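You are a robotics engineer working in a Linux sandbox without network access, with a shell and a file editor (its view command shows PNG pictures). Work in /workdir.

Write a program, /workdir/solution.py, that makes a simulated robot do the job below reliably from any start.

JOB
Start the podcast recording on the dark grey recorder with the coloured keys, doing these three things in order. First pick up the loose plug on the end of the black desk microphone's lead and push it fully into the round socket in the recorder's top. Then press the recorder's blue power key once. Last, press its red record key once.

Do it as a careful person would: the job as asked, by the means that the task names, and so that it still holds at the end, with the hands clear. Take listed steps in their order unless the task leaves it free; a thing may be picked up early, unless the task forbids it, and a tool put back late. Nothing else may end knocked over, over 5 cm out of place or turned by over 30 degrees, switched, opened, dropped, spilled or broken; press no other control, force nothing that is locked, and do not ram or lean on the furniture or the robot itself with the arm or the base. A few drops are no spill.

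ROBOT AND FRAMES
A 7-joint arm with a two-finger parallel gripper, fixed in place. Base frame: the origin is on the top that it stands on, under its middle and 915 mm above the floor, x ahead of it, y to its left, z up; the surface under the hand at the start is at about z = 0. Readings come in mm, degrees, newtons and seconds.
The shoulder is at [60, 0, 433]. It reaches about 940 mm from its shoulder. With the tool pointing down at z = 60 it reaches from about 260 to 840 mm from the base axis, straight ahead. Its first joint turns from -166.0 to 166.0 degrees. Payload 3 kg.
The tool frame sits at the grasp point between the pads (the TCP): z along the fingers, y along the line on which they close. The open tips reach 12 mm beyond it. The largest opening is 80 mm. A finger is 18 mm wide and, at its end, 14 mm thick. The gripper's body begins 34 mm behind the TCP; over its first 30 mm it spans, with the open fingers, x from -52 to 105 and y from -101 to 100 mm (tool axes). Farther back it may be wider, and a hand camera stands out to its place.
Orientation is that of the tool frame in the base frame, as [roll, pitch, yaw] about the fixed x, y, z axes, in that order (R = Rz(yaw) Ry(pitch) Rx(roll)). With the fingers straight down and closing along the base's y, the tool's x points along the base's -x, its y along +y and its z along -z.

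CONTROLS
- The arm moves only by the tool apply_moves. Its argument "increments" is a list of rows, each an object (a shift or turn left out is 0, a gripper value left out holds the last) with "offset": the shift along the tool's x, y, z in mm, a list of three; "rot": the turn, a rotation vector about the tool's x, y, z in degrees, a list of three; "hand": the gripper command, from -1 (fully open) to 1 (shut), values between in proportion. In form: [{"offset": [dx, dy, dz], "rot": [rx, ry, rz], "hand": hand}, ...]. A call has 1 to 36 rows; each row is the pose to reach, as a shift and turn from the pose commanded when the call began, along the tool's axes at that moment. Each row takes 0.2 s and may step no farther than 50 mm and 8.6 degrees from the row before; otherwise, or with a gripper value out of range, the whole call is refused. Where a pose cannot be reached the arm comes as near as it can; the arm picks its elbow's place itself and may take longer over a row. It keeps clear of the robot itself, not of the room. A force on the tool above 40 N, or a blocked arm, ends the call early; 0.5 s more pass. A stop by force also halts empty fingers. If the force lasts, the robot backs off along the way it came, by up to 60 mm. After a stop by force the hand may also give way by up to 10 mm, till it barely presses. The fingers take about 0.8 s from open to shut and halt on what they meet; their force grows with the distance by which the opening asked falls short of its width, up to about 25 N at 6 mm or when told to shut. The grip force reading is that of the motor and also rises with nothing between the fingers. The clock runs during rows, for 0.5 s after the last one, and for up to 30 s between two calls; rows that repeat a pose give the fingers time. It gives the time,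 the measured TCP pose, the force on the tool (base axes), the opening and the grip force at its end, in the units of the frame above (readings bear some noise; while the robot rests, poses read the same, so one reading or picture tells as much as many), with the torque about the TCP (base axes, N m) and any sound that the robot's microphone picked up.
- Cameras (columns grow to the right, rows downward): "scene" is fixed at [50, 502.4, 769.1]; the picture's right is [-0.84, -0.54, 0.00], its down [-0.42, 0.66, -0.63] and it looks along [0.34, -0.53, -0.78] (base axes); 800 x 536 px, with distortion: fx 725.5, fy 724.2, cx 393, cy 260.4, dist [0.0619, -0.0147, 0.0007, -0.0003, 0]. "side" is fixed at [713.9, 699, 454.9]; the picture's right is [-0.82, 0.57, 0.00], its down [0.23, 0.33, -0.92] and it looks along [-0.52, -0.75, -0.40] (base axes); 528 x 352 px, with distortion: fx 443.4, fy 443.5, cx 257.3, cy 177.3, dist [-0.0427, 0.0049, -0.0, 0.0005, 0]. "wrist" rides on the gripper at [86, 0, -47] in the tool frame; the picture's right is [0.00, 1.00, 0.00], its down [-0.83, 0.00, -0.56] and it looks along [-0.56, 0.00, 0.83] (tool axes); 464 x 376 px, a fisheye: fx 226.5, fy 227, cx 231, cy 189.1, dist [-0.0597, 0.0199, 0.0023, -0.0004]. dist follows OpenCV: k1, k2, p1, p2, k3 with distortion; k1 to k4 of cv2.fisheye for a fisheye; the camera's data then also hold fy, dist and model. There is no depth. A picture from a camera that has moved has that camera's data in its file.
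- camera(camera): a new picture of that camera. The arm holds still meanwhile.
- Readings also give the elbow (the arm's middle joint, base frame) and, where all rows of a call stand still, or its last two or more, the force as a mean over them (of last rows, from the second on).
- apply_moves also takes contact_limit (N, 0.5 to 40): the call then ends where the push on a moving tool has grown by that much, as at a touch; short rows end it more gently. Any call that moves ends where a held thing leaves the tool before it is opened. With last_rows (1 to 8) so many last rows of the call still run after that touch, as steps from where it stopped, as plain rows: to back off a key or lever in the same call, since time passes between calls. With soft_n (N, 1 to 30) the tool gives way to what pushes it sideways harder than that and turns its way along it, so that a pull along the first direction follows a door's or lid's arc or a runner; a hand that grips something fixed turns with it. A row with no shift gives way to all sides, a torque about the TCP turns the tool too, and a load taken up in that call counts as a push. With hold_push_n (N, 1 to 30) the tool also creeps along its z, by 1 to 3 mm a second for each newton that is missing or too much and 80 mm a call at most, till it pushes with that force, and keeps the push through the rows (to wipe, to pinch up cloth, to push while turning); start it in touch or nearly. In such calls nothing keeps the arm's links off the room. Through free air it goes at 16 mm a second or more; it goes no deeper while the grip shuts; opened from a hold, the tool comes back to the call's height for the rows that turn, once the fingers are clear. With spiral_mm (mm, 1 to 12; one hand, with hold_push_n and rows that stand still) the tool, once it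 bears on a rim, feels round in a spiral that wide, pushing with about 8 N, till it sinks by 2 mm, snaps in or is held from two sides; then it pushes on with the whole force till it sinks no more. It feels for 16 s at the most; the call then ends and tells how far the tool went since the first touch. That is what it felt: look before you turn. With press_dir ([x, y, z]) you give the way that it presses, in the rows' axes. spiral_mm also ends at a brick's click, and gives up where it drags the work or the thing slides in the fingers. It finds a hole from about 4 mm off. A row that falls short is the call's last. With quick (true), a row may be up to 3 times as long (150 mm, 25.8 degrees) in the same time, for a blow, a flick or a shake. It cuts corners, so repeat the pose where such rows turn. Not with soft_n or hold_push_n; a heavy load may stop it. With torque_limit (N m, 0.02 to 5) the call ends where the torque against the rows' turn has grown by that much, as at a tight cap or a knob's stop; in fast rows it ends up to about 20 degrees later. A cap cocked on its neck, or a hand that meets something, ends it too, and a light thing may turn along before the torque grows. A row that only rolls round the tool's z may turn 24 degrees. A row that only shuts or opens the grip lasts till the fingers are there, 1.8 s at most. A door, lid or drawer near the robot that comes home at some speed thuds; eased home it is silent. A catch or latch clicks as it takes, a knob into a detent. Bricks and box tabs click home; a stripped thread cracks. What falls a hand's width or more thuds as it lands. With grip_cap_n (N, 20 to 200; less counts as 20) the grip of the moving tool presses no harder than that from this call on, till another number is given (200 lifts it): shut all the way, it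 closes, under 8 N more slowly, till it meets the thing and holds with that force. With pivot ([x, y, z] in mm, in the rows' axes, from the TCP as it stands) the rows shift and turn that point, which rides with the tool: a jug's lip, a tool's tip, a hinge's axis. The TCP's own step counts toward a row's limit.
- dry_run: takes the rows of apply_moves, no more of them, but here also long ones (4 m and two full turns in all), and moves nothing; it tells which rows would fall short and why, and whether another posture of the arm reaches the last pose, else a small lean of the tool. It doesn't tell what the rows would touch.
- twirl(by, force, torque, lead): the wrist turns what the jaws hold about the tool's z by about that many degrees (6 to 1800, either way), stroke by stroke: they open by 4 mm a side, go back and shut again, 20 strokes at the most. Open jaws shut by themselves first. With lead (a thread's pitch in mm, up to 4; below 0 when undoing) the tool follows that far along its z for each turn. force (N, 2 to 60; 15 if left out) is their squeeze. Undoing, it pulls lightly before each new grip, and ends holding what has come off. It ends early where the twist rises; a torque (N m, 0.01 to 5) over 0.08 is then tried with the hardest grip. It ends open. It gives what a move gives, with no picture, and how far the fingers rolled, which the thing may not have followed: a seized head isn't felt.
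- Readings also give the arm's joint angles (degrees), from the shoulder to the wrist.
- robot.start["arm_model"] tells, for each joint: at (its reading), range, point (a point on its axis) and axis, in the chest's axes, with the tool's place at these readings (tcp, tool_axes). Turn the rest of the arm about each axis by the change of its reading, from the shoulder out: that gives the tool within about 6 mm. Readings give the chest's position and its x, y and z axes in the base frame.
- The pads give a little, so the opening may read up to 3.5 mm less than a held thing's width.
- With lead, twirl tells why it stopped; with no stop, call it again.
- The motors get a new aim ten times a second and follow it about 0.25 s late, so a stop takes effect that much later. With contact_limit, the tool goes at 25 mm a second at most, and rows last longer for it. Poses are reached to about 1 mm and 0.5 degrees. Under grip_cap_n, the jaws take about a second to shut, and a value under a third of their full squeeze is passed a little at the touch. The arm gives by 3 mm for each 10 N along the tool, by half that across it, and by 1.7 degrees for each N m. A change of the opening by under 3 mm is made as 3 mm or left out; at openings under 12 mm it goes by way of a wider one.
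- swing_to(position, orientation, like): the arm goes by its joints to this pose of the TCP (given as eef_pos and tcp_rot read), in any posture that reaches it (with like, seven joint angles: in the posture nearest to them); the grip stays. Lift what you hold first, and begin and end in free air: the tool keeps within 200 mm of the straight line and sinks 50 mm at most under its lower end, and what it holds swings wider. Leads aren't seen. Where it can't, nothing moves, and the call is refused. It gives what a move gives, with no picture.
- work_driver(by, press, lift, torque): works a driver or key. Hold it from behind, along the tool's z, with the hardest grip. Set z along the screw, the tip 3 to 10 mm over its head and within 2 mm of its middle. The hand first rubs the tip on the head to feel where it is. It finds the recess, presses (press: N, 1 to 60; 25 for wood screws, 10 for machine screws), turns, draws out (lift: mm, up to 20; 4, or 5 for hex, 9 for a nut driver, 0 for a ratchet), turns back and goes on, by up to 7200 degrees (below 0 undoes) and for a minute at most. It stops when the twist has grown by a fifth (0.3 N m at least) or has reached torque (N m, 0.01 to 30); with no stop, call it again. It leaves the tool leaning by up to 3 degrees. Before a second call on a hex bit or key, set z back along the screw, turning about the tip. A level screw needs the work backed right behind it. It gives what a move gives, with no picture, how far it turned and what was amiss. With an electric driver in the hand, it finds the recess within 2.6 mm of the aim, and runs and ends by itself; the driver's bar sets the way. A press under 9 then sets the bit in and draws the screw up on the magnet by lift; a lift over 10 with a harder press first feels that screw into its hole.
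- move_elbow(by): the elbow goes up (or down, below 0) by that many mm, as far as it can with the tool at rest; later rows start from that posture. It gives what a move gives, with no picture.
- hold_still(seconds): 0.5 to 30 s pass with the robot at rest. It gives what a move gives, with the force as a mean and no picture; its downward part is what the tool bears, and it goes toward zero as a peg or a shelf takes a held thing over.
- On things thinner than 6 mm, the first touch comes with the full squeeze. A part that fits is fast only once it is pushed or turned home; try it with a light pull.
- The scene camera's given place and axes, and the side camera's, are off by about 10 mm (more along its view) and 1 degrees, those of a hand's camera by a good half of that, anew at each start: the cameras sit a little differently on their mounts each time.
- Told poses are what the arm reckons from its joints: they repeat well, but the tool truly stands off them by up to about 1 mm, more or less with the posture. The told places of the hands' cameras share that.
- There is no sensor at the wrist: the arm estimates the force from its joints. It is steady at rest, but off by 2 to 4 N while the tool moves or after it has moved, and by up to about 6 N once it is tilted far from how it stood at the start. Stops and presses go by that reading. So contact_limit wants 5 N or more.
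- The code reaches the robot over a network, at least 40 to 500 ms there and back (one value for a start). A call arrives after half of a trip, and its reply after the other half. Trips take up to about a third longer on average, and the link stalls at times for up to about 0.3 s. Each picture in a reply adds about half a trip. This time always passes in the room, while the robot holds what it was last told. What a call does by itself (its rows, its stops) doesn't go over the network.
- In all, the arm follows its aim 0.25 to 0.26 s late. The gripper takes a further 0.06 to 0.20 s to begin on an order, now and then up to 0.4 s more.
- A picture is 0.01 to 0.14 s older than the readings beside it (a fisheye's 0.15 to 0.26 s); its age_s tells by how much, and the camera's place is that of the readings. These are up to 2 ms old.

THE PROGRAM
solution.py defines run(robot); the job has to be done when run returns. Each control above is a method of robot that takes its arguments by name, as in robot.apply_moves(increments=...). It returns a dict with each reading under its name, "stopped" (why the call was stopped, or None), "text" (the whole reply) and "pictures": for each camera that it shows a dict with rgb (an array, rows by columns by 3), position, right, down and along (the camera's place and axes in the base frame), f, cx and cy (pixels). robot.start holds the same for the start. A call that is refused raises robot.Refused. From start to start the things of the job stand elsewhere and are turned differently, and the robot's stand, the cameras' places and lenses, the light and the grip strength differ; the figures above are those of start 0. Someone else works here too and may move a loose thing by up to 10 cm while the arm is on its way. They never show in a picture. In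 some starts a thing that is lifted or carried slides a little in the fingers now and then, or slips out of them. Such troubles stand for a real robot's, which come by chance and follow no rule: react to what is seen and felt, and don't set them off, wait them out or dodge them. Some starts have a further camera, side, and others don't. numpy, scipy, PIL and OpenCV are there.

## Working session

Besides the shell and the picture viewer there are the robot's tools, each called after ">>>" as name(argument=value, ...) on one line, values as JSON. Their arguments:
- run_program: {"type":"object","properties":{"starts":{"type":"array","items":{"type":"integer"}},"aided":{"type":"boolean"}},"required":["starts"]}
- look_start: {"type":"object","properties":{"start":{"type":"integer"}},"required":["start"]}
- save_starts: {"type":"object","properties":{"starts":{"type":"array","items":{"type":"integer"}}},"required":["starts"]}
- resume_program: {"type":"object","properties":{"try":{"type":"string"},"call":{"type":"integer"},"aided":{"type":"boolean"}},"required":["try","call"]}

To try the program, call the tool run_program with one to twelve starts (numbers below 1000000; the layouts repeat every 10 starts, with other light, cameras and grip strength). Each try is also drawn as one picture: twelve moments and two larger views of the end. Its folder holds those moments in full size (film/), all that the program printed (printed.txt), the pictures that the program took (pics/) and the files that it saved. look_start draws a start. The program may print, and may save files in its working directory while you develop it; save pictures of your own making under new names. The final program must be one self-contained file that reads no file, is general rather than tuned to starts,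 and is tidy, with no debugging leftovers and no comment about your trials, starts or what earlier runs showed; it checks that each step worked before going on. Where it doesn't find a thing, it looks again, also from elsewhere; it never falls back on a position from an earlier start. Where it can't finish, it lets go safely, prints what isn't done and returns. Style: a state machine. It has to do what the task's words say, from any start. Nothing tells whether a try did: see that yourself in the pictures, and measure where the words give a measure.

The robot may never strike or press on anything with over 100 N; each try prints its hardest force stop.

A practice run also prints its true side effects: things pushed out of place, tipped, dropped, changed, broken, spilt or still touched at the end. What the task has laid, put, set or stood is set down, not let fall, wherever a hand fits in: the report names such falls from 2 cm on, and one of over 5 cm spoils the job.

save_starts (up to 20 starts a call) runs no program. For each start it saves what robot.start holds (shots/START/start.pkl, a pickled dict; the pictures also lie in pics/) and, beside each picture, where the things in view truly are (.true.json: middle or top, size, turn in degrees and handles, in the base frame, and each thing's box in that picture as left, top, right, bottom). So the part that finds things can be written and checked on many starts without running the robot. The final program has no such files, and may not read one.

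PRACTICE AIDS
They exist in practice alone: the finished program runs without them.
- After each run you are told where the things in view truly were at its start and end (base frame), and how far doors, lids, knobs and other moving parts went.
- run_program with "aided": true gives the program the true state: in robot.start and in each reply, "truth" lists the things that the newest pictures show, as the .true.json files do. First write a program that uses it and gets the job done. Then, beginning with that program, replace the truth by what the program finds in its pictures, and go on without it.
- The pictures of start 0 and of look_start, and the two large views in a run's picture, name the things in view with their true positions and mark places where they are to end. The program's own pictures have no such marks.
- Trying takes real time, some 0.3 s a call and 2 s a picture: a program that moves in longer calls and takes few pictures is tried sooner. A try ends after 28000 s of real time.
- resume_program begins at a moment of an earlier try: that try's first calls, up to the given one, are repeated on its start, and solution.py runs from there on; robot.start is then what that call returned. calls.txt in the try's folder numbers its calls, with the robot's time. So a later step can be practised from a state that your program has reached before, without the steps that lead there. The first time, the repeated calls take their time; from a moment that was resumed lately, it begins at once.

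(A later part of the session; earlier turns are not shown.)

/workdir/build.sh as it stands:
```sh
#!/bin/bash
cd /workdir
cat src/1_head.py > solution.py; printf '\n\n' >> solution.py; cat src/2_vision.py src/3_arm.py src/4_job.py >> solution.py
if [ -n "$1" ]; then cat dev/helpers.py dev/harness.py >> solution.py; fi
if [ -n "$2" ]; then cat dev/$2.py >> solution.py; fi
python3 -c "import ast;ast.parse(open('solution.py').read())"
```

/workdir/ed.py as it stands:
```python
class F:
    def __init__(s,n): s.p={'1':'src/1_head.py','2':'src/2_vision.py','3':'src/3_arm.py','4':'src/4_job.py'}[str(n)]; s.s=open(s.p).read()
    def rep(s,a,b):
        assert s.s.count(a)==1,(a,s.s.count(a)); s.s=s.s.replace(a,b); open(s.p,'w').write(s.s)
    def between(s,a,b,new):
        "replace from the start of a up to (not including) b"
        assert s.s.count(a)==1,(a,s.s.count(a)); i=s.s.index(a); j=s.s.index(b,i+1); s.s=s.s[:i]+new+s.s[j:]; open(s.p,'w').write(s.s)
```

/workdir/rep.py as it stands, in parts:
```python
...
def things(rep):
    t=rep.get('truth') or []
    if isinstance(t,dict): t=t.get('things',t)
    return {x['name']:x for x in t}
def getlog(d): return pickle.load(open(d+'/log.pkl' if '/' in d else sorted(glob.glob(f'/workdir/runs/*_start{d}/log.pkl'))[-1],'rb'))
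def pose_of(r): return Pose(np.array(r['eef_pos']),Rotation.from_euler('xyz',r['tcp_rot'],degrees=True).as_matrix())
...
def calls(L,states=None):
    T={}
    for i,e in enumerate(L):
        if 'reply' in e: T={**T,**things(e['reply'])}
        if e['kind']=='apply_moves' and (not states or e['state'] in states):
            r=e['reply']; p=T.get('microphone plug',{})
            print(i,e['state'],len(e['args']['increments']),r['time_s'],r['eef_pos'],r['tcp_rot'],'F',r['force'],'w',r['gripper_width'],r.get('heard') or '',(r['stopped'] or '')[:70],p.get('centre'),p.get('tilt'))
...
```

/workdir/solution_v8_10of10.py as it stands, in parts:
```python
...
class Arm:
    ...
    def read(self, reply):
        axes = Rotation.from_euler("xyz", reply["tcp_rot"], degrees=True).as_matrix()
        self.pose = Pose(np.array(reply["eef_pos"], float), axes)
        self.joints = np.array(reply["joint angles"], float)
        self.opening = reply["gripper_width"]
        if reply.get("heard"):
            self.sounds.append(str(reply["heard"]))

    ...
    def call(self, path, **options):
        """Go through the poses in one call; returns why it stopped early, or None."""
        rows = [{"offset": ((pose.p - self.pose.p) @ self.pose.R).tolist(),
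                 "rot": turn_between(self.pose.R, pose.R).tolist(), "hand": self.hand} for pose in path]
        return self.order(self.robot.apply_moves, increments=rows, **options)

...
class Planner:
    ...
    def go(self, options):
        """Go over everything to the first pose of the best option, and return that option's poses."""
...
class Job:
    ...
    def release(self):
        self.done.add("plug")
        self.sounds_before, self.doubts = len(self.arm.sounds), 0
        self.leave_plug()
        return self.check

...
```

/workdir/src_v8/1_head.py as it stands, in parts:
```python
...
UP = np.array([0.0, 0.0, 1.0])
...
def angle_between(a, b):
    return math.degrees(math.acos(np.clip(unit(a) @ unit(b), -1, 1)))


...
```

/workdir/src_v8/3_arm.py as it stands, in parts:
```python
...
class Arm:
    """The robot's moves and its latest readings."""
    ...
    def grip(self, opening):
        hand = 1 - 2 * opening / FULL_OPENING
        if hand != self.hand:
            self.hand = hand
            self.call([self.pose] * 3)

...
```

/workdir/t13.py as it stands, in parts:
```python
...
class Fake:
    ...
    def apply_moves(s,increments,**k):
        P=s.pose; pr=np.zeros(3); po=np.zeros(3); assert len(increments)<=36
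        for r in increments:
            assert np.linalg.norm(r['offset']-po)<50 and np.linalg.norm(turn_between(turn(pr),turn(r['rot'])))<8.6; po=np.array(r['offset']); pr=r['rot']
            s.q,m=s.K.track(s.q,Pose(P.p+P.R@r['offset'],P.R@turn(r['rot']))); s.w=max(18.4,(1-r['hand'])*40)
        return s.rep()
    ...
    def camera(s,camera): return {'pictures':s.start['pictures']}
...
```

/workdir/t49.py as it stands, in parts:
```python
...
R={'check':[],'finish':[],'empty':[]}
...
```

>>> run_program(starts=[155], aided=true)

```text
start 155: the program ran to its end; ended at 146 s after 81 calls; force stops 0; side effects: none; picture: runs/027_start155/film.png
truly, at the start (base frame, mm): microphone plug middle [297.0, 409.0, 25.0], turned 39.0 degrees; podcast recorder middle [643.0, 248.0, 30.0], turned -135.0 degrees; recorder power key middle [564.0, 193.0, 44.0], slid to -0.0 (shut 0.0, open 2.0); record key middle [590.0, 279.0, 44.0], slid to -0.0 (shut 0.0, open 2.0); foam windscreen middle [456.0, 103.0, 212.0], turned -135.0 degrees; desk microphone middle [456.0, 103.0, 108.0], turned -135.0 degrees; play key middle [534.0, 223.0, 44.0], slid to -0.0 (shut 0.0, open 2.0); stop key middle [562.0, 251.0, 44.0], slid to -0.0 (shut 0.0, open 2.0); erase key middle [620.0, 250.0, 44.0], slid to -0.0 (shut 0.0, open 2.0); desk microphone cord middle [418.0, 234.0, 34.0]; lid middle [742.0, -63.0, 210.0], turned -135.0 degrees; bench disinfectant jar lid middle [643.0, -148.0, 256.0], turned -135.0 degrees; shop pomade tin middle [658.0, -106.0, 491.0], turned -135.0 degrees; radio fader middle [631.0, 323.0, 51.0], slid to 0.0 (shut 0.0, open 70.0); shop pomade tin lid middle [658.0, -106.0, 500.0], turned -135.0 degrees; glass middle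 [506.0, -95.0, 46.0], turned -135.0 degrees
truly, at the end (base frame, mm): microphone plug middle [747.0, 271.0, 71.0], turned -22.0 degrees; podcast recorder middle [643.0, 248.0, 30.0], turned -135.0 degrees; recorder power key middle [564.0, 193.0, 44.0], slid to -0.0 (shut 0.0, open 2.0); record key middle [590.0, 279.0, 44.0], slid to -0.0 (shut 0.0, open 2.0); radio fader middle [631.0, 323.0, 51.0], slid to 0.0 (shut 0.0, open 70.0); erase key middle [620.0, 250.0, 44.0], slid to -0.0 (shut 0.0, open 2.0); stop key middle [562.0, 251.0, 44.0], slid to -0.0 (shut 0.0, open 2.0); desk microphone cord middle [593.0, 184.0, 59.0]; play key middle [534.0, 223.0, 44.0], slid to -0.0 (shut 0.0, open 2.0); desk fader middle [663.0, 355.0, 51.0], slid to 0.0 (shut 0.0, open 70.0); foam windscreen middle [456.0, 103.0, 212.0], turned -135.0 degrees; desk microphone middle [456.0, 103.0, 108.0], turned -135.0 degrees; lid middle [742.0, -63.0, 210.0], turned -135.0 degrees; podcast recorder cord middle [820.0, 75.0, 20.0]; water bottle middle [742.0, -63.0, 107.0], turned -135.0 degrees; tool cabinet top drawer middle [450.0, 251.0, -150.0], slid to 0.0 (shut 0.0, open 430.0)
truly, parts that move: recorder power key slides from 0 (shut) to 2 (open) mm: -0 at the start, -0 to -0 on the way, -0 at the end; record key slides from 0 (shut) to 2 (open) mm: -0 at the start, -0 to -0 on the way, -0 at the end; play key slides from 0 (shut) to 2 (open) mm: -0 at the start, -0 to -0 on the way, -0 at the end; stop key slides from 0 (shut) to 2 (open) mm: -0 at the start, -0 to -0 on the way, -0 at the end; erase key slides from 0 (shut) to 2 (open) mm: -0 at the start, -0 to -0 on the way, -0 at the end; radio fader slides from 0 (shut) to 70 (open) mm: 0 at the start, 0 to 0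 on the way, 0 at the end; desk fader slides from 0 (shut) to 70 (open) mm: 0 at the start, 0 to 0 on the way, 0 at the end; tool cabinet top drawer slides from 0 (shut) to 430 (open) mm: 0 at the start, 0 to 0 on the way, 0 at the end
The microphone is plugged in, and the power key and the record key have each been pressed once.
```

```bash
cd /workdir; ./build.sh; python3 sm.py 155 | sed 's/  */ /g'
```

```text
155 find_recorder survey find{16s} inspect[q0.81 at[ 131 -360 25] tilt3/4 err[0.3 0.6 0.6]] grasp[pitch15 head137] lift[pitch16 foot[-9.7 -0.7 32.4] q0.96 err[ 0. -1.7 0.2] tilt4/4] carry aim[pitch18 foot[-12.2 -0.9 32.8] q0.93 err[-1.9 -1.5 1.1] tilt24/18] insert[z46 tilt5 snap] release check power[click] check record[click] check finish
```

```bash
cd /workdir; cat > t58.py <<'E'
exec(open("rep.py").read().split("if __name__")[0])
import os
from collections import Counter
C=Counter(); odd=[]
for d in sorted(glob.glob('runs/0*_start*')):
    if int(d[5:8])<9 or not os.path.exists(d+'/log.pkl'): continue
    L=getlog(d); T={}; snap=None
    for i,e in enumerate(L):
        if 'reply' in e:
            T={**T,**things(e['reply'])}
            if 'snap' in str(e['reply'].get('heard')): snap=(i,e['reply'],T.get('microphone plug'))
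    if not snap or 'microphone plug' not in T: continue
    p=T['microphone plug']; C[(p['centre'][2],p['tilt'])]+=1
    if p['centre'][2]!=70 or p['tilt']>2: odd.append((d[5:],snap[0],p['centre'][2],p['tilt'],snap[2]['centre'][2],snap[2]['tilt']))
print(sorted(C.items())); print(odd)
L=getlog('155')
for e in L:
    if 'reply' in e and 'snap' in str(e['reply'].get('heard')): print(e['reply']['text'][:1200]); print(things(e['reply'])['microphone plug'])
E
python3 t58.py
```

```text
[((10.0, 90), 1), ((56.0, 72), 1), ((70.0, 0), 20), ((70.0, 1), 29), ((70.0, 2), 11), ((70.0, 3), 1), ((71.0, 3), 1), ((71.0, 4), 3), ((71.0, 5), 3), ((71.0, 6), 1), ((72.0, 6), 1), ((72.0, 7), 1)]
[('009_start34', 61, 72.0, 7, 72.0, 11), ('009_start37', 153, 71.0, 3, 70.0, 3), ('010_start40', 54, 71.0, 5, 71.0, 5), ('010_start44', 53, 71.0, 4, 71.0, 5), ('011_start56', 107, 10.0, 90, 9.0, 90), ('012_start52', 53, 71.0, 5, 71.0, 5), ('013_start70', 178, 71.0, 4, 71.0, 4), ('016_start102', 55, 70.0, 3, 70.0, 3), ('022_start131', 108, 56.0, 72, 70.0, 3), ('023_start132', 101, 71.0, 5, 70.0, 1), ('023_start134', 159, 71.0, 6, 70.0, 3), ('024_start140', 286, 72.0, 6, 70.0, 1), ('027_start155', 57, 71.0, 4, 71.0, 5)]
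time_s: 93.3
eef_pos: [747.5, 270.7, 79.8]
tcp_rot: [179.8, -18.7, -64.9]
force: [-0.7, 0.0, 0.6]
mean force: [-0.6, -0.75, 7.64]
ft_torque: [-0.06, -0.06, -0.12]
gripper_width: 18.2
finger_force: 30.5
joint angles: [33.2, 65.5, -12.1, 70.1, -10.5, 46.5, -79.7]
elbow: [337.9, 161.1, 491.2]
joints allow a turn about the tool's z of: [220.0, -140.0]
the tool went since the first touch: [-0.3, 0.8, -7.6]
chest position: [0.2, -0.0, 433.0]
chest axes: [[1.0, 0.0, 0.0], [0.0, 1.0, 0.0], [0.0, 0.0, 1.0]]
heard: snap
stopped in row 5: it sank and bears again, or is held from two sides; the commanded pose is now the measured one
{'name': 'microphone plug', 'centre': [747.0, 271.0, 71.0], 'size': [19.0, 19.0, 50.0], 'yaw': -22.0, 'tilt': 5, 'foot_top_z': [45.0, 97.0]}
```

```bash
cd /workdir; grep -n " 93.3 s" runs/027_start155/calls.txt; cat > dev/exp5.py <<'E'

def run(robot):
    arm = Arm(robot); arm.hand = 1
    def show(tag):
        r = robot.camera(camera='wrist'); t = r['truth']; t = t.get('things', t) if isinstance(t, dict) else t
        p = [x for x in t if x['name'] == 'microphone plug']
        print(tag, arm.pose.p.round(1), Rotation.from_matrix(arm.pose.R).as_euler('xyz', degrees=True).round(1), [(x['centre'], x['tilt'], x['foot_top_z']) for x in p], arm.sounds)
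    def push(n, **kw):
        r = robot.apply_moves(increments=[{'hand': 1}] * n, press_dir=(-UP @ arm.pose.R).tolist(), **kw); arm.read(r)
        print('  F', r['force'], r.get('mean force'), r['ft_torque'], r['stopped'])
    show('start')
    push(12, hold_push_n=25); show('plain')
    push(12, hold_push_n=25, soft_n=5); show('soft5')
    push(12, hold_push_n=25, soft_n=2); show('soft2')
    arm.grip(40); show('open')
E
cat src/1_head.py src/2_vision.py src/3_arm.py dev/exp5.py > solution.py
```

```text
49:49 93.3 s apply_moves
```

>>> resume_program(try="027_start155", call=49, aided=true)

```text
start 155: the program ran to its end; ended at 105 s after 9 calls; force stops 0; side effects: none; picture: runs/028_start155/film.png
truly, at the start (base frame, mm): microphone plug middle [297.0, 409.0, 25.0], turned 39.0 degrees; podcast recorder middle [643.0, 248.0, 30.0], turned -135.0 degrees; recorder power key middle [564.0, 193.0, 44.0], slid to -0.0 (shut 0.0, open 2.0); record key middle [590.0, 279.0, 44.0], slid to -0.0 (shut 0.0, open 2.0); foam windscreen middle [456.0, 103.0, 212.0], turned -135.0 degrees; desk microphone middle [456.0, 103.0, 108.0], turned -135.0 degrees; play key middle [534.0, 223.0, 44.0], slid to -0.0 (shut 0.0, open 2.0); stop key middle [562.0, 251.0, 44.0], slid to -0.0 (shut 0.0, open 2.0); erase key middle [620.0, 250.0, 44.0], slid to -0.0 (shut 0.0, open 2.0); desk microphone cord middle [418.0, 234.0, 34.0]; lid middle [742.0, -63.0, 210.0], turned -135.0 degrees; bench disinfectant jar lid middle [643.0, -148.0, 256.0], turned -135.0 degrees; shop pomade tin middle [658.0, -106.0, 491.0], turned -135.0 degrees; radio fader middle [631.0, 323.0, 51.0], slid to 0.0 (shut 0.0, open 70.0); shop pomade tin lid middle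 [658.0, -106.0, 500.0], turned -135.0 degrees; glass middle [506.0, -95.0, 46.0], turned -135.0 degrees
truly, at the end (base frame, mm): microphone plug middle [746.0, 272.0, 70.0], turned -22.0 degrees; podcast recorder middle [643.0, 248.0, 30.0], turned -135.0 degrees; recorder power key middle [564.0, 193.0, 44.0], slid to -0.0 (shut 0.0, open 2.0); record key middle [590.0, 279.0, 44.0], slid to -0.0 (shut 0.0, open 2.0); desk fader middle [663.0, 355.0, 51.0], slid to 0.0 (shut 0.0, open 70.0); radio fader middle [631.0, 323.0, 51.0], slid to 0.0 (shut 0.0, open 70.0); erase key middle [620.0, 250.0, 44.0], slid to -0.0 (shut 0.0, open 2.0); desk microphone cord middle [592.0, 185.0, 60.0]; stop key middle [562.0, 251.0, 44.0], slid to -0.0 (shut 0.0, open 2.0); podcast recorder cord middle [820.0, 75.0, 20.0]; play key middle [534.0, 223.0, 44.0], slid to -0.0 (shut 0.0, open 2.0); podcast recorder plug middle [911.0, 9.0, 130.0], turned -135.0 degrees; water bottle middle [742.0, -63.0, 107.0], turned -135.0 degrees; desk microphone middle [456.0, 103.0, 108.0], turned -135.0 degrees; lid middle [742.0, -63.0, 210.0], turned -135.0 degrees; foam windscreen middle [456.0, 103.0, 212.0], turned -135.0 degrees
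truly, parts that move: recorder power key slides from 0 (shut) to 2 (open) mm: -0 at the start, -0 to -0 on the way, -0 at the end; record key slides from 0 (shut) to 2 (open) mm: -0 at the start, -0 to -0 on the way, -0 at the end; play key slides from 0 (shut) to 2 (open) mm: -0 at the start, -0 to -0 on the way, -0 at the end; stop key slides from 0 (shut) to 2 (open) mm: -0 at the start, -0 to -0 on the way, -0 at the end; erase key slides from 0 (shut) to 2 (open) mm: -0 at the start, -0 to -0 on the way, -0 at the end; radio fader slides from 0 (shut) to 70 (open) mm: 0 at the start, 0 to 0 on the way, 0 at the end; desk fader slides from 0 (shut) to 70 (open) mm: 0 at the start, 0 to 0 on the way, 0 at the end; tool cabinet top drawer slides from 0 (shut) to 430 (open) mm: 0 at the start, 0 to 0 on the way, 0 at the end
start [747.6 270.7  79.9] [179.8 -18.7 -64.9] [([747.0, 271.0, 71.0], 5, [45.0, 97.0])] ['snap']
  F [-11.8, -4.8, 24.6] [-11.05, -4.59, 22.58] [-0.15, 0.16, -0.07] None
plain [747.9 271.3  79.2] [179.7 -18.7 -64.8] [([747.0, 272.0, 70.0], 4, [45.0, 96.0])] ['snap']
  F [-2.5, -1.9, 23.2] [-3.93, -2.42, 23.93] [0.13, 0.22, -0.11] None
soft5 [747.2 271.9  78.5] [-179.6  -18.7  -65.1] [([746.0, 272.0, 70.0], 2, [44.0, 95.0])] ['snap']
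  F [0.5, -1.7, 25.4] [-0.14, -1.02, 24.57] [0.06, 0.26, -0.18] None
soft2 [746.9 271.9  78.3] [-179.3  -18.7  -65.2] [([746.0, 272.0, 70.0], 1, [44.0, 95.0])] ['snap']
open [746.8 271.8  77.7] [-179.3  -18.8  -65.2] [([746.0, 272.0, 70.0], 1, [45.0, 95.0])] ['snap']
```

```bash
cd /workdir; ./build.sh
```

```text
(no output)
```

```bash
cd /workdir; cat > t59.py <<'E'
exec(open("rep.py").read().split("if __name__")[0])
for d in sys.argv[1:]:
    L=getlog('runs/'+d); n=0; out=None
    for e in L:
        if e['kind'] not in('state','start'):
            n+=1
            if 'snap' in str(e['reply'].get('heard')): out=(n,e['reply']['time_s'],e['reply']['tcp_rot'],e['reply']['finger_force'],round(angle_between(pose_of(e['reply']).R[:,2],-UP)))
    print(d,out,open('runs/'+d+'/calls.txt').read().splitlines()[out[0]-1])
E
python3 t59.py 009_start34 010_start40 010_start44 012_start52 013_start70 023_start132 023_start134 024_start140
python3 - <<'E'
s=open('/workdir/dev/exp5.py').read()
i=s.index("    show('start')")
open('/workdir/dev/exp5.py','w').write(s[:i]+"""    show('start')
    push(15, hold_push_n=20, soft_n=3); show('soft3')
    arm.grip(40); show('open')
""")
E
cat src/1_head.py src/2_vision.py src/3_arm.py dev/exp5.py > solution.py
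```

```text
009_start34 (52, 144.2, [179.5, -18.9, -77.4], 29.9, 19) 52 144.2 s apply_moves
010_start40 (46, 80.8, [-179.9, -9.2, -138.5], 28.7, 9) 46 80.8 s apply_moves
010_start44 (45, 76.8, [179.5, -4.4, -63.9], 42.0, 4) 45 76.8 s apply_moves
012_start52 (45, 74.7, [179.5, -6.5, -107.4], 34.3, 7) 45 74.7 s apply_moves
013_start70 (152, 291.2, [177.4, -41.5, -141.7], 29.2, 42) 152 291.2 s apply_moves
023_start132 (90, 201.4, [179.3, -2.1, -64.7], 30.0, 2) 90 201.4 s apply_moves
023_start134 (138, 278.5, [-179.1, -64.6, -62.8], 34.0, 65) 138 278.5 s apply_moves
024_start140 (250, 783.5, [175.8, -78.8, -119.6], 33.3, 79) 250 783.5 s apply_moves
```

>>> resume_program(try="009_start34", call=52, aided=true)

```text
start 34: the program ran to its end; ended at 151 s after 5 calls; force stops 0; side effects: desk mic cord is still touched; picture: runs/029_start34/film.png
truly, at the start (base frame, mm): microphone plug middle [288.0, 227.0, 25.0], turned 51.0 degrees; podcast recorder middle [502.0, 106.0, 30.0], turned -135.0 degrees; recorder power key middle [422.0, 52.0, 44.0], slid to -0.0 (shut 0.0, open 2.0); record key middle [449.0, 138.0, 44.0], slid to -0.0 (shut 0.0, open 2.0); foam windscreen middle [315.0, -39.0, 212.0], turned -135.0 degrees; erase key middle [479.0, 108.0, 44.0], slid to -0.0 (shut 0.0, open 2.0); radio fader middle [490.0, 182.0, 51.0], slid to 0.0 (shut 0.0, open 70.0); stop key middle [421.0, 110.0, 44.0], slid to -0.0 (shut 0.0, open 2.0); desk fader middle [522.0, 214.0, 51.0], slid to 0.0 (shut 0.0, open 70.0); play key middle [392.0, 81.0, 44.0], slid to -0.0 (shut 0.0, open 2.0); desk microphone cord middle [371.0, 76.0, 44.0]; desk microphone middle [315.0, -39.0, 108.0], turned -135.0 degrees; lid middle [601.0, -205.0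, 210.0], turned -135.0 degrees; podcast recorder cord middle [679.0, -66.0, 20.0]; mirror light switch middle [860.0, -40.0, 285.0], turned to 8.0 degrees (shut -8.0, open 8.0); water bottle middle [601.0, -205.0, 107.0], turned -135.0 degrees
truly, at the end (base frame, mm): microphone plug middle [604.0, 133.0, 72.0], turned -49.0 degrees; podcast recorder middle [502.0, 106.0, 30.0], turned -135.0 degrees; recorder power key middle [422.0, 52.0, 44.0], slid to -0.0 (shut 0.0, open 2.0); record key middle [449.0, 138.0, 44.0], slid to -0.0 (shut 0.0, open 2.0); desk fader middle [522.0, 213.0, 51.0], slid to 0.0 (shut 0.0, open 70.0); radio fader middle [490.0, 182.0, 51.0], slid to 0.0 (shut 0.0, open 70.0); erase key middle [479.0, 108.0, 44.0], slid to -0.0 (shut 0.0, open 2.0); desk microphone cord middle [474.0, 33.0, 55.0]; stop key middle [421.0, 110.0, 44.0], slid to -0.0 (shut 0.0, open 2.0); podcast recorder cord middle [678.0, -67.0, 20.0]; play key middle [392.0, 81.0, 44.0], slid to -0.0 (shut 0.0, open 2.0); podcast recorder plug middle [769.0, -133.0, 130.0], turned -135.0 degrees; water bottle middle [601.0, -205.0, 107.0], turned -135.0 degrees; desk microphone middle [315.0, -39.0, 108.0], turned -135.0 degrees; lid middle [601.0, -205.0, 210.0], turned -135.0 degrees; foam windscreen middle [315.0, -39.0, 212.0], turned -135.0 degrees
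truly, parts that move: recorder power key slides from 0 (shut) to 2 (open) mm: -0 at the start, -0 to -0 on the way, -0 at the end; record key slides from 0 (shut) to 2 (open) mm: -0 at the start, -0 to -0 on the way, -0 at the end; erase key slides from 0 (shut) to 2 (open) mm: -0 at the start, -0 to -0 on the way, -0 at the end; radio fader slides from 0 (shut) to 70 (open) mm: 0 at the start, 0 to 0 on the way, 0 at the end; stop key slides from 0 (shut) to 2 (open) mm: -0 at the start, -0 to -0 on the way, -0 at the end; desk fader slides from 0 (shut) to 70 (open) mm: 0 at the start, 0 to 0 on the way, 0 at the end; play key slides from 0 (shut) to 2 (open) mm: -0 at the start, -0 to -0 on the way, -0 at the end; mirror light switch turns from -8 (shut) to 8 (open) degrees: 8 at the start, 8 to 8 on the way, 8 at the end
start [605.1 128.9  75.6] [179.5 -18.9 -77.4] [([604.0, 134.0, 72.0], 11, [45.0, 99.0])] ['snap']
  F [1.0, -0.9, 19.7] [-0.71, -2.26, 19.31] [0.43, 0.09, -0.2] None
soft3 [605.1 128.7  75.5] [179.6 -18.9 -77.4] [([604.0, 134.0, 72.0], 10, [45.0, 99.0])] ['snap']
open [605.  128.4  75.9] [179.8 -19.  -77.4] [([604.0, 133.0, 72.0], 7, [45.0, 98.0])] ['snap']
```

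>>> resume_program(try="010_start40", call=46, aided=true)

```text
start 40: the program ran to its end; ended at 88 s after 5 calls; force stops 0; side effects: desk mic cord is still touched; picture: runs/030_start40/film.png
truly, at the start (base frame, mm): microphone plug middle [283.0, 266.0, 25.0], turned 177.0 degrees; podcast recorder middle [467.0, 142.0, 30.0], turned -135.0 degrees; recorder power key middle [387.0, 87.0, 44.0], slid to -0.0 (shut 0.0, open 2.0); record key middle [414.0, 173.0, 44.0], slid to -0.0 (shut 0.0, open 2.0); foam windscreen middle [279.0, -3.0, 212.0], turned -135.0 degrees; desk microphone middle [279.0, -3.0, 108.0], turned -135.0 degrees; lid middle [566.0, -170.0, 210.0], turned -135.0 degrees; bench disinfectant jar lid middle [467.0, -254.0, 256.0], turned -135.0 degrees; play key middle [357.0, 117.0, 44.0], slid to -0.0 (shut 0.0, open 2.0); stop key middle [385.0, 145.0, 44.0], slid to -0.0 (shut 0.0, open 2.0); erase key middle [443.0, 144.0, 44.0], slid to -0.0 (shut 0.0, open 2.0); desk microphone cord middle [313.0, 100.0, 23.0]; water bottle middle [566.0, -170.0, 107.0], turned -135.0 degrees; bench disinfectant jar middle [467.0, -254.0, 118.0], turned -135.0 degrees; radio fader middle [455.0, 217.0, 51.0], slid to 0.0 (shut 0.0, open 70.0); glass middle [329.0, -201.0, 46.0], turned -135.0 degrees
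truly, at the end (base frame, mm): microphone plug middle [568.0, 165.0, 71.0], turned -150.0 degrees; podcast recorder middle [467.0, 142.0, 30.0], turned -135.0 degrees; recorder power key middle [387.0, 87.0, 44.0], slid to -0.0 (shut 0.0, open 2.0); record key middle [414.0, 173.0, 44.0], slid to -0.0 (shut 0.0, open 2.0); desk fader middle [486.0, 249.0, 51.0], slid to 0.0 (shut 0.0, open 70.0); radio fader middle [455.0, 217.0, 51.0], slid to 0.0 (shut 0.0, open 70.0); erase key middle [443.0, 144.0, 44.0], slid to -0.0 (shut 0.0, open 2.0); desk microphone cord middle [437.0, 70.0, 56.0]; stop key middle [385.0, 145.0, 44.0], slid to -0.0 (shut 0.0, open 2.0); podcast recorder cord middle [643.0, -31.0, 20.0]; play key middle [357.0, 117.0, 44.0], slid to -0.0 (shut 0.0, open 2.0); desk microphone middle [279.0, -3.0, 108.0], turned -135.0 degrees; water bottle middle [566.0, -170.0, 107.0], turned -135.0 degrees; lid middle [566.0, -170.0, 210.0], turned -135.0 degrees; foam windscreen middle [279.0, -3.0, 212.0], turned -135.0 degrees; mirror light switch middle [825.0, -4.0, 285.0], turned to 8.0 degrees (shut -8.0, open 8.0)
truly, parts that move: recorder power key slides from 0 (shut) to 2 (open) mm: -0 at the start, -0 to -0 on the way, -0 at the end; record key slides from 0 (shut) to 2 (open) mm: -0 at the start, -0 to -0 on the way, -0 at the end; play key slides from 0 (shut) to 2 (open) mm: -0 at the start, -0 to -0 on the way, -0 at the end; stop key slides from 0 (shut) to 2 (open) mm: -0 at the start, -0 to -0 on the way, -0 at the end; erase key slides from 0 (shut) to 2 (open) mm: -0 at the start, -0 to -0 on the way, -0 at the end; radio fader slides from 0 (shut) to 70 (open) mm: 0 at the start, 0 to 0 on the way, 0 at the end; desk fader slides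 from 0 (shut) to 70 (open) mm: 0 at the start, 0 to 0 on the way, 0 at the end; tool cabinet top drawer slides from 0 (shut) to 430 (open) mm: 0 at the start, 0 to 0 on the way, 0 at the end
start [566.2 164.   79.1] [-179.9   -9.2 -138.5] [([568.0, 165.0, 71.0], 5, [45.0, 97.0])] ['snap']
  F [-2.4, -1.3, 21.1] [-2.85, -0.95, 18.68] [-0.1, 0.13, -0.02] None
soft3 [567.4 164.7  78.7] [-179.8   -9.2 -138.6] [([568.0, 166.0, 70.0], 3, [45.0, 96.0])] ['snap']
open [567.6 165.2  79.3] [-179.7   -9.4 -138.7] [([568.0, 165.0, 71.0], 5, [45.0, 96.0])] ['snap']
```

>>> resume_program(try="013_start70", call=152, aided=true)

```text
start 70: the program ran to its end; ended at 299 s after 5 calls; force stops 0; side effects: none; picture: runs/031_start70/film.png
truly, at the start (base frame, mm): microphone plug middle [283.0, 266.0, 25.0], turned 177.0 degrees; podcast recorder middle [467.0, 142.0, 30.0], turned -135.0 degrees; recorder power key middle [387.0, 87.0, 44.0], slid to -0.0 (shut 0.0, open 2.0); record key middle [414.0, 173.0, 44.0], slid to -0.0 (shut 0.0, open 2.0); foam windscreen middle [279.0, -3.0, 212.0], turned -135.0 degrees; bench disinfectant jar lid middle [467.0, -254.0, 256.0], turned -135.0 degrees; green spray bottle trigger middle [107.0, -215.0, 190.0], turned to -0.0 degrees (shut 0.0, open 20.0); lid middle [566.0, -170.0, 210.0], turned -135.0 degrees; desk microphone middle [279.0, -3.0, 108.0], turned -135.0 degrees; styling gel jar pump middle [363.0, -356.0, 162.0], slid to -0.0 (shut 0.0, open 14.0); neck brush middle [194.0, -230.0, 65.0], turned -135.0 degrees; bench disinfectant jar middle [467.0, -254.0, 118.0], turned -135.0 degrees; glass middle [329.0, -201.0, 46.0], turned -135.0 degrees; water bottle middle [566.0, -170.0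, 107.0], turned -135.0 degrees; cutting comb middle [187.0, -117.0, 2.0], turned -45.0 degrees; play key middle [357.0, 117.0, 44.0], slid to -0.0 (shut 0.0, open 2.0)
truly, at the end (base frame, mm): microphone plug middle [571.0, 166.0, 71.0], turned -151.0 degrees; podcast recorder middle [467.0, 141.0, 30.0], turned -135.0 degrees; recorder power key middle [387.0, 87.0, 44.0], slid to -0.0 (shut 0.0, open 2.0); record key middle [414.0, 173.0, 44.0], slid to -0.0 (shut 0.0, open 2.0); desk fader middle [487.0, 249.0, 51.0], slid to 0.0 (shut 0.0, open 70.0); radio fader middle [455.0, 217.0, 51.0], slid to 0.0 (shut 0.0, open 70.0); erase key middle [443.0, 144.0, 44.0], slid to -0.0 (shut 0.0, open 2.0); desk microphone cord middle [443.0, 73.0, 57.0]; stop key middle [385.0, 145.0, 44.0], slid to -0.0 (shut 0.0, open 2.0); podcast recorder cord middle [643.0, -31.0, 20.0]; play key middle [357.0, 117.0, 44.0], slid to -0.0 (shut 0.0, open 2.0); podcast recorder plug middle [734.0, -98.0, 130.0], turned -135.0 degrees; water bottle middle [566.0, -170.0, 107.0], turned -135.0 degrees; desk microphone middle [279.0, -3.0, 108.0], turned -135.0 degrees; lid middle [566.0, -170.0, 210.0], turned -135.0 degrees; foam windscreen middle [279.0, -3.0, 212.0], turned -135.0 degrees
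truly, parts that move: recorder power key slides from 0 (shut) to 2 (open) mm: -0 at the start, -0 to -0 on the way, -0 at the end; record key slides from 0 (shut) to 2 (open) mm: -0 at the start, -0 to -0 on the way, -0 at the end; green spray bottle trigger turns from 0 (shut) to 20 (open) degrees: -0 at the start, -0 to -0 on the way, -0 at the end; styling gel jar pump slides from 0 (shut) to 14 (open) mm: -0 at the start, -0 to -0 on the way, -0 at the end; play key slides from 0 (shut) to 2 (open) mm: -0 at the start, -0 to -0 on the way, -0 at the end; radio fader slides from 0 (shut) to 70 (open) mm: 0 at the start, 0 to 0 on the way, 0 at the end; desk fader slides from 0 (shut) to 70 (open) mm: 0 at the start, 0 to 0 on the way, 0 at the end; stop key slides from 0 (shut) to 2 (open) mm: -0 at the start, -0 to -0 on the way, -0 at the end
start [570.6 165.5  76.1] [ 177.4  -41.5 -141.7] [([571.0, 166.0, 71.0], 4, [45.0, 96.0])] ['snap']
  F [0.9, -0.1, 17.7] [-0.24, -0.58, 18.63] [-0.12, 0.17, -0.06] None
soft3 [570.6 165.6  76. ] [ 177.5  -41.5 -141.8] [([571.0, 166.0, 70.0], 4, [45.0, 96.0])] ['snap']
open [570.6 165.5  76. ] [ 177.4  -41.5 -141.7] [([571.0, 166.0, 71.0], 4, [45.0, 96.0])] ['snap']
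```

>>> resume_program(try="023_start134", call=138, aided=true)

```text
start 134: the program ran to its end; ended at 285 s after 5 calls; force stops 0; side effects: desk mic cord is still touched; picture: runs/032_start134/film.png
truly, at the start (base frame, mm): microphone plug middle [288.0, 227.0, 25.0], turned 51.0 degrees; podcast recorder middle [502.0, 106.0, 30.0], turned -135.0 degrees; recorder power key middle [422.0, 52.0, 44.0], slid to -0.0 (shut 0.0, open 2.0); record key middle [449.0, 138.0, 44.0], slid to -0.0 (shut 0.0, open 2.0); radio fader middle [490.0, 182.0, 51.0], slid to 0.0 (shut 0.0, open 70.0); desk fader middle [522.0, 214.0, 51.0], slid to 0.0 (shut 0.0, open 70.0); foam windscreen middle [315.0, -39.0, 212.0], turned -135.0 degrees; stop key middle [421.0, 110.0, 44.0], slid to -0.0 (shut 0.0, open 2.0); erase key middle [479.0, 108.0, 44.0], slid to -0.0 (shut 0.0, open 2.0); play key middle [392.0, 81.0, 44.0], slid to -0.0 (shut 0.0, open 2.0); desk microphone cord middle [371.0, 76.0, 44.0]; desk microphone middle [315.0, -39.0, 108.0], turned -135.0 degrees
truly, at the end (base frame, mm): microphone plug middle [604.0, 128.0, 70.0], turned -89.0 degrees; podcast recorder middle [503.0, 98.0, 30.0], turned -131.0 degrees; recorder power key middle [427.0, 39.0, 44.0], slid to -0.0 (shut 0.0, open 2.0); record key middle [448.0, 127.0, 44.0], slid to -0.0 (shut 0.0, open 2.0); desk fader middle [516.0, 207.0, 51.0], slid to 0.0 (shut 0.0, open 70.0); radio fader middle [486.0, 173.0, 51.0], slid to 0.0 (shut 0.0, open 70.0); erase key middle [480.0, 99.0, 44.0], slid to -0.0 (shut 0.0, open 2.0); desk microphone cord middle [496.0, 28.0, 58.0]; stop key middle [422.0, 97.0, 44.0], slid to -0.0 (shut 0.0, open 2.0); podcast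 recorder cord middle [685.0, -68.0, 19.0]; play key middle [395.0, 67.0, 44.0], slid to -0.0 (shut 0.0, open 2.0); podcast recorder plug middle [769.0, -133.0, 130.0], turned -135.0 degrees; water bottle middle [601.0, -205.0, 107.0], turned -135.0 degrees; desk microphone middle [315.0, -38.0, 108.0], turned -134.0 degrees; lid middle [601.0, -205.0, 210.0], turned -135.0 degrees; foam windscreen middle [315.0, -38.0, 212.0], turned -134.0 degrees
truly, parts that move: recorder power key slides from 0 (shut) to 2 (open) mm: -0 at the start, -0 to -0 on the way, -0 at the end; record key slides from 0 (shut) to 2 (open) mm: -0 at the start, -0 to -0 on the way, -0 at the end; radio fader slides from 0 (shut) to 70 (open) mm: 0 at the start, 0 to 0 on the way, 0 at the end; desk fader slides from 0 (shut) to 70 (open) mm: 0 at the start, 0 to 0 on the way, 0 at the end; stop key slides from 0 (shut) to 2 (open) mm: -0 at the start, -0 to -0 on the way, -0 at the end; erase key slides from 0 (shut) to 2 (open) mm: -0 at the start, -0 to -0 on the way, -0 at the end; play key slides from 0 (shut) to 2 (open) mm: -0 at the start, -0 to -0 on the way, -0 at the end; mirror light switch turns from -8 (shut) to 8 (open) degrees: 8 at the start, 8 to 8 on the way, 8 at the end
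start [604.4 127.6  77.9] [-179.1  -64.6  -62.8] [([604.0, 128.0, 70.0], 3, [45.0, 96.0])] ['snap']
  F [-4.6, 0.8, 21.5] [-3.26, 0.42, 18.65] [-0.16, 0.12, -0.13] None
soft3 [604.1 127.8  77.3] [-178.4  -64.8  -63.5] [([604.0, 128.0, 70.0], 2, [45.0, 95.0])] ['snap']
open [604.  128.   77.6] [-178.4  -64.9  -63.5] [([604.0, 128.0, 70.0], 2, [45.0, 96.0])] ['snap']
```

```bash
cd /workdir; ./build.sh
```

```text
(no output)
```

```bash
cd /workdir; python3 - <<'E'
from ed import F
f=F(4)
f.rep('''    def push_home(self, spiral):
        """Push the plug down, feeling for the hole; returns whether it has snapped in."""
        self.arm.call([self.arm.pose] * 5, hold_push_n=24, spiral_mm=spiral, press_dir=(-UP @ self.arm.pose.R).tolist())
''','''    def bear_down(self, rows, force, **options):
        self.arm.call([self.arm.pose] * rows, hold_push_n=force, press_dir=(-UP @ self.arm.pose.R).tolist(), **options)

    def push_home(self, spiral):
        """Push the plug down, feeling for the hole; returns whether it has snapped in."""
        self.bear_down(5, 24, spiral_mm=spiral)
''')
f.rep('''    def release(self):
        self.done.add("plug")
        self.sounds_before, self.doubts = len(self.arm.sounds), 0
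''','''    def release(self):
        """Push once more, giving way sideways so that the plug can right itself, and let go."""
        self.done.add("plug")
        self.sounds_before, self.doubts = len(self.arm.sounds), 0
        self.bear_down(18, 22, soft_n=2)
''')
E
./build.sh dev
```

```text
(no output)
```

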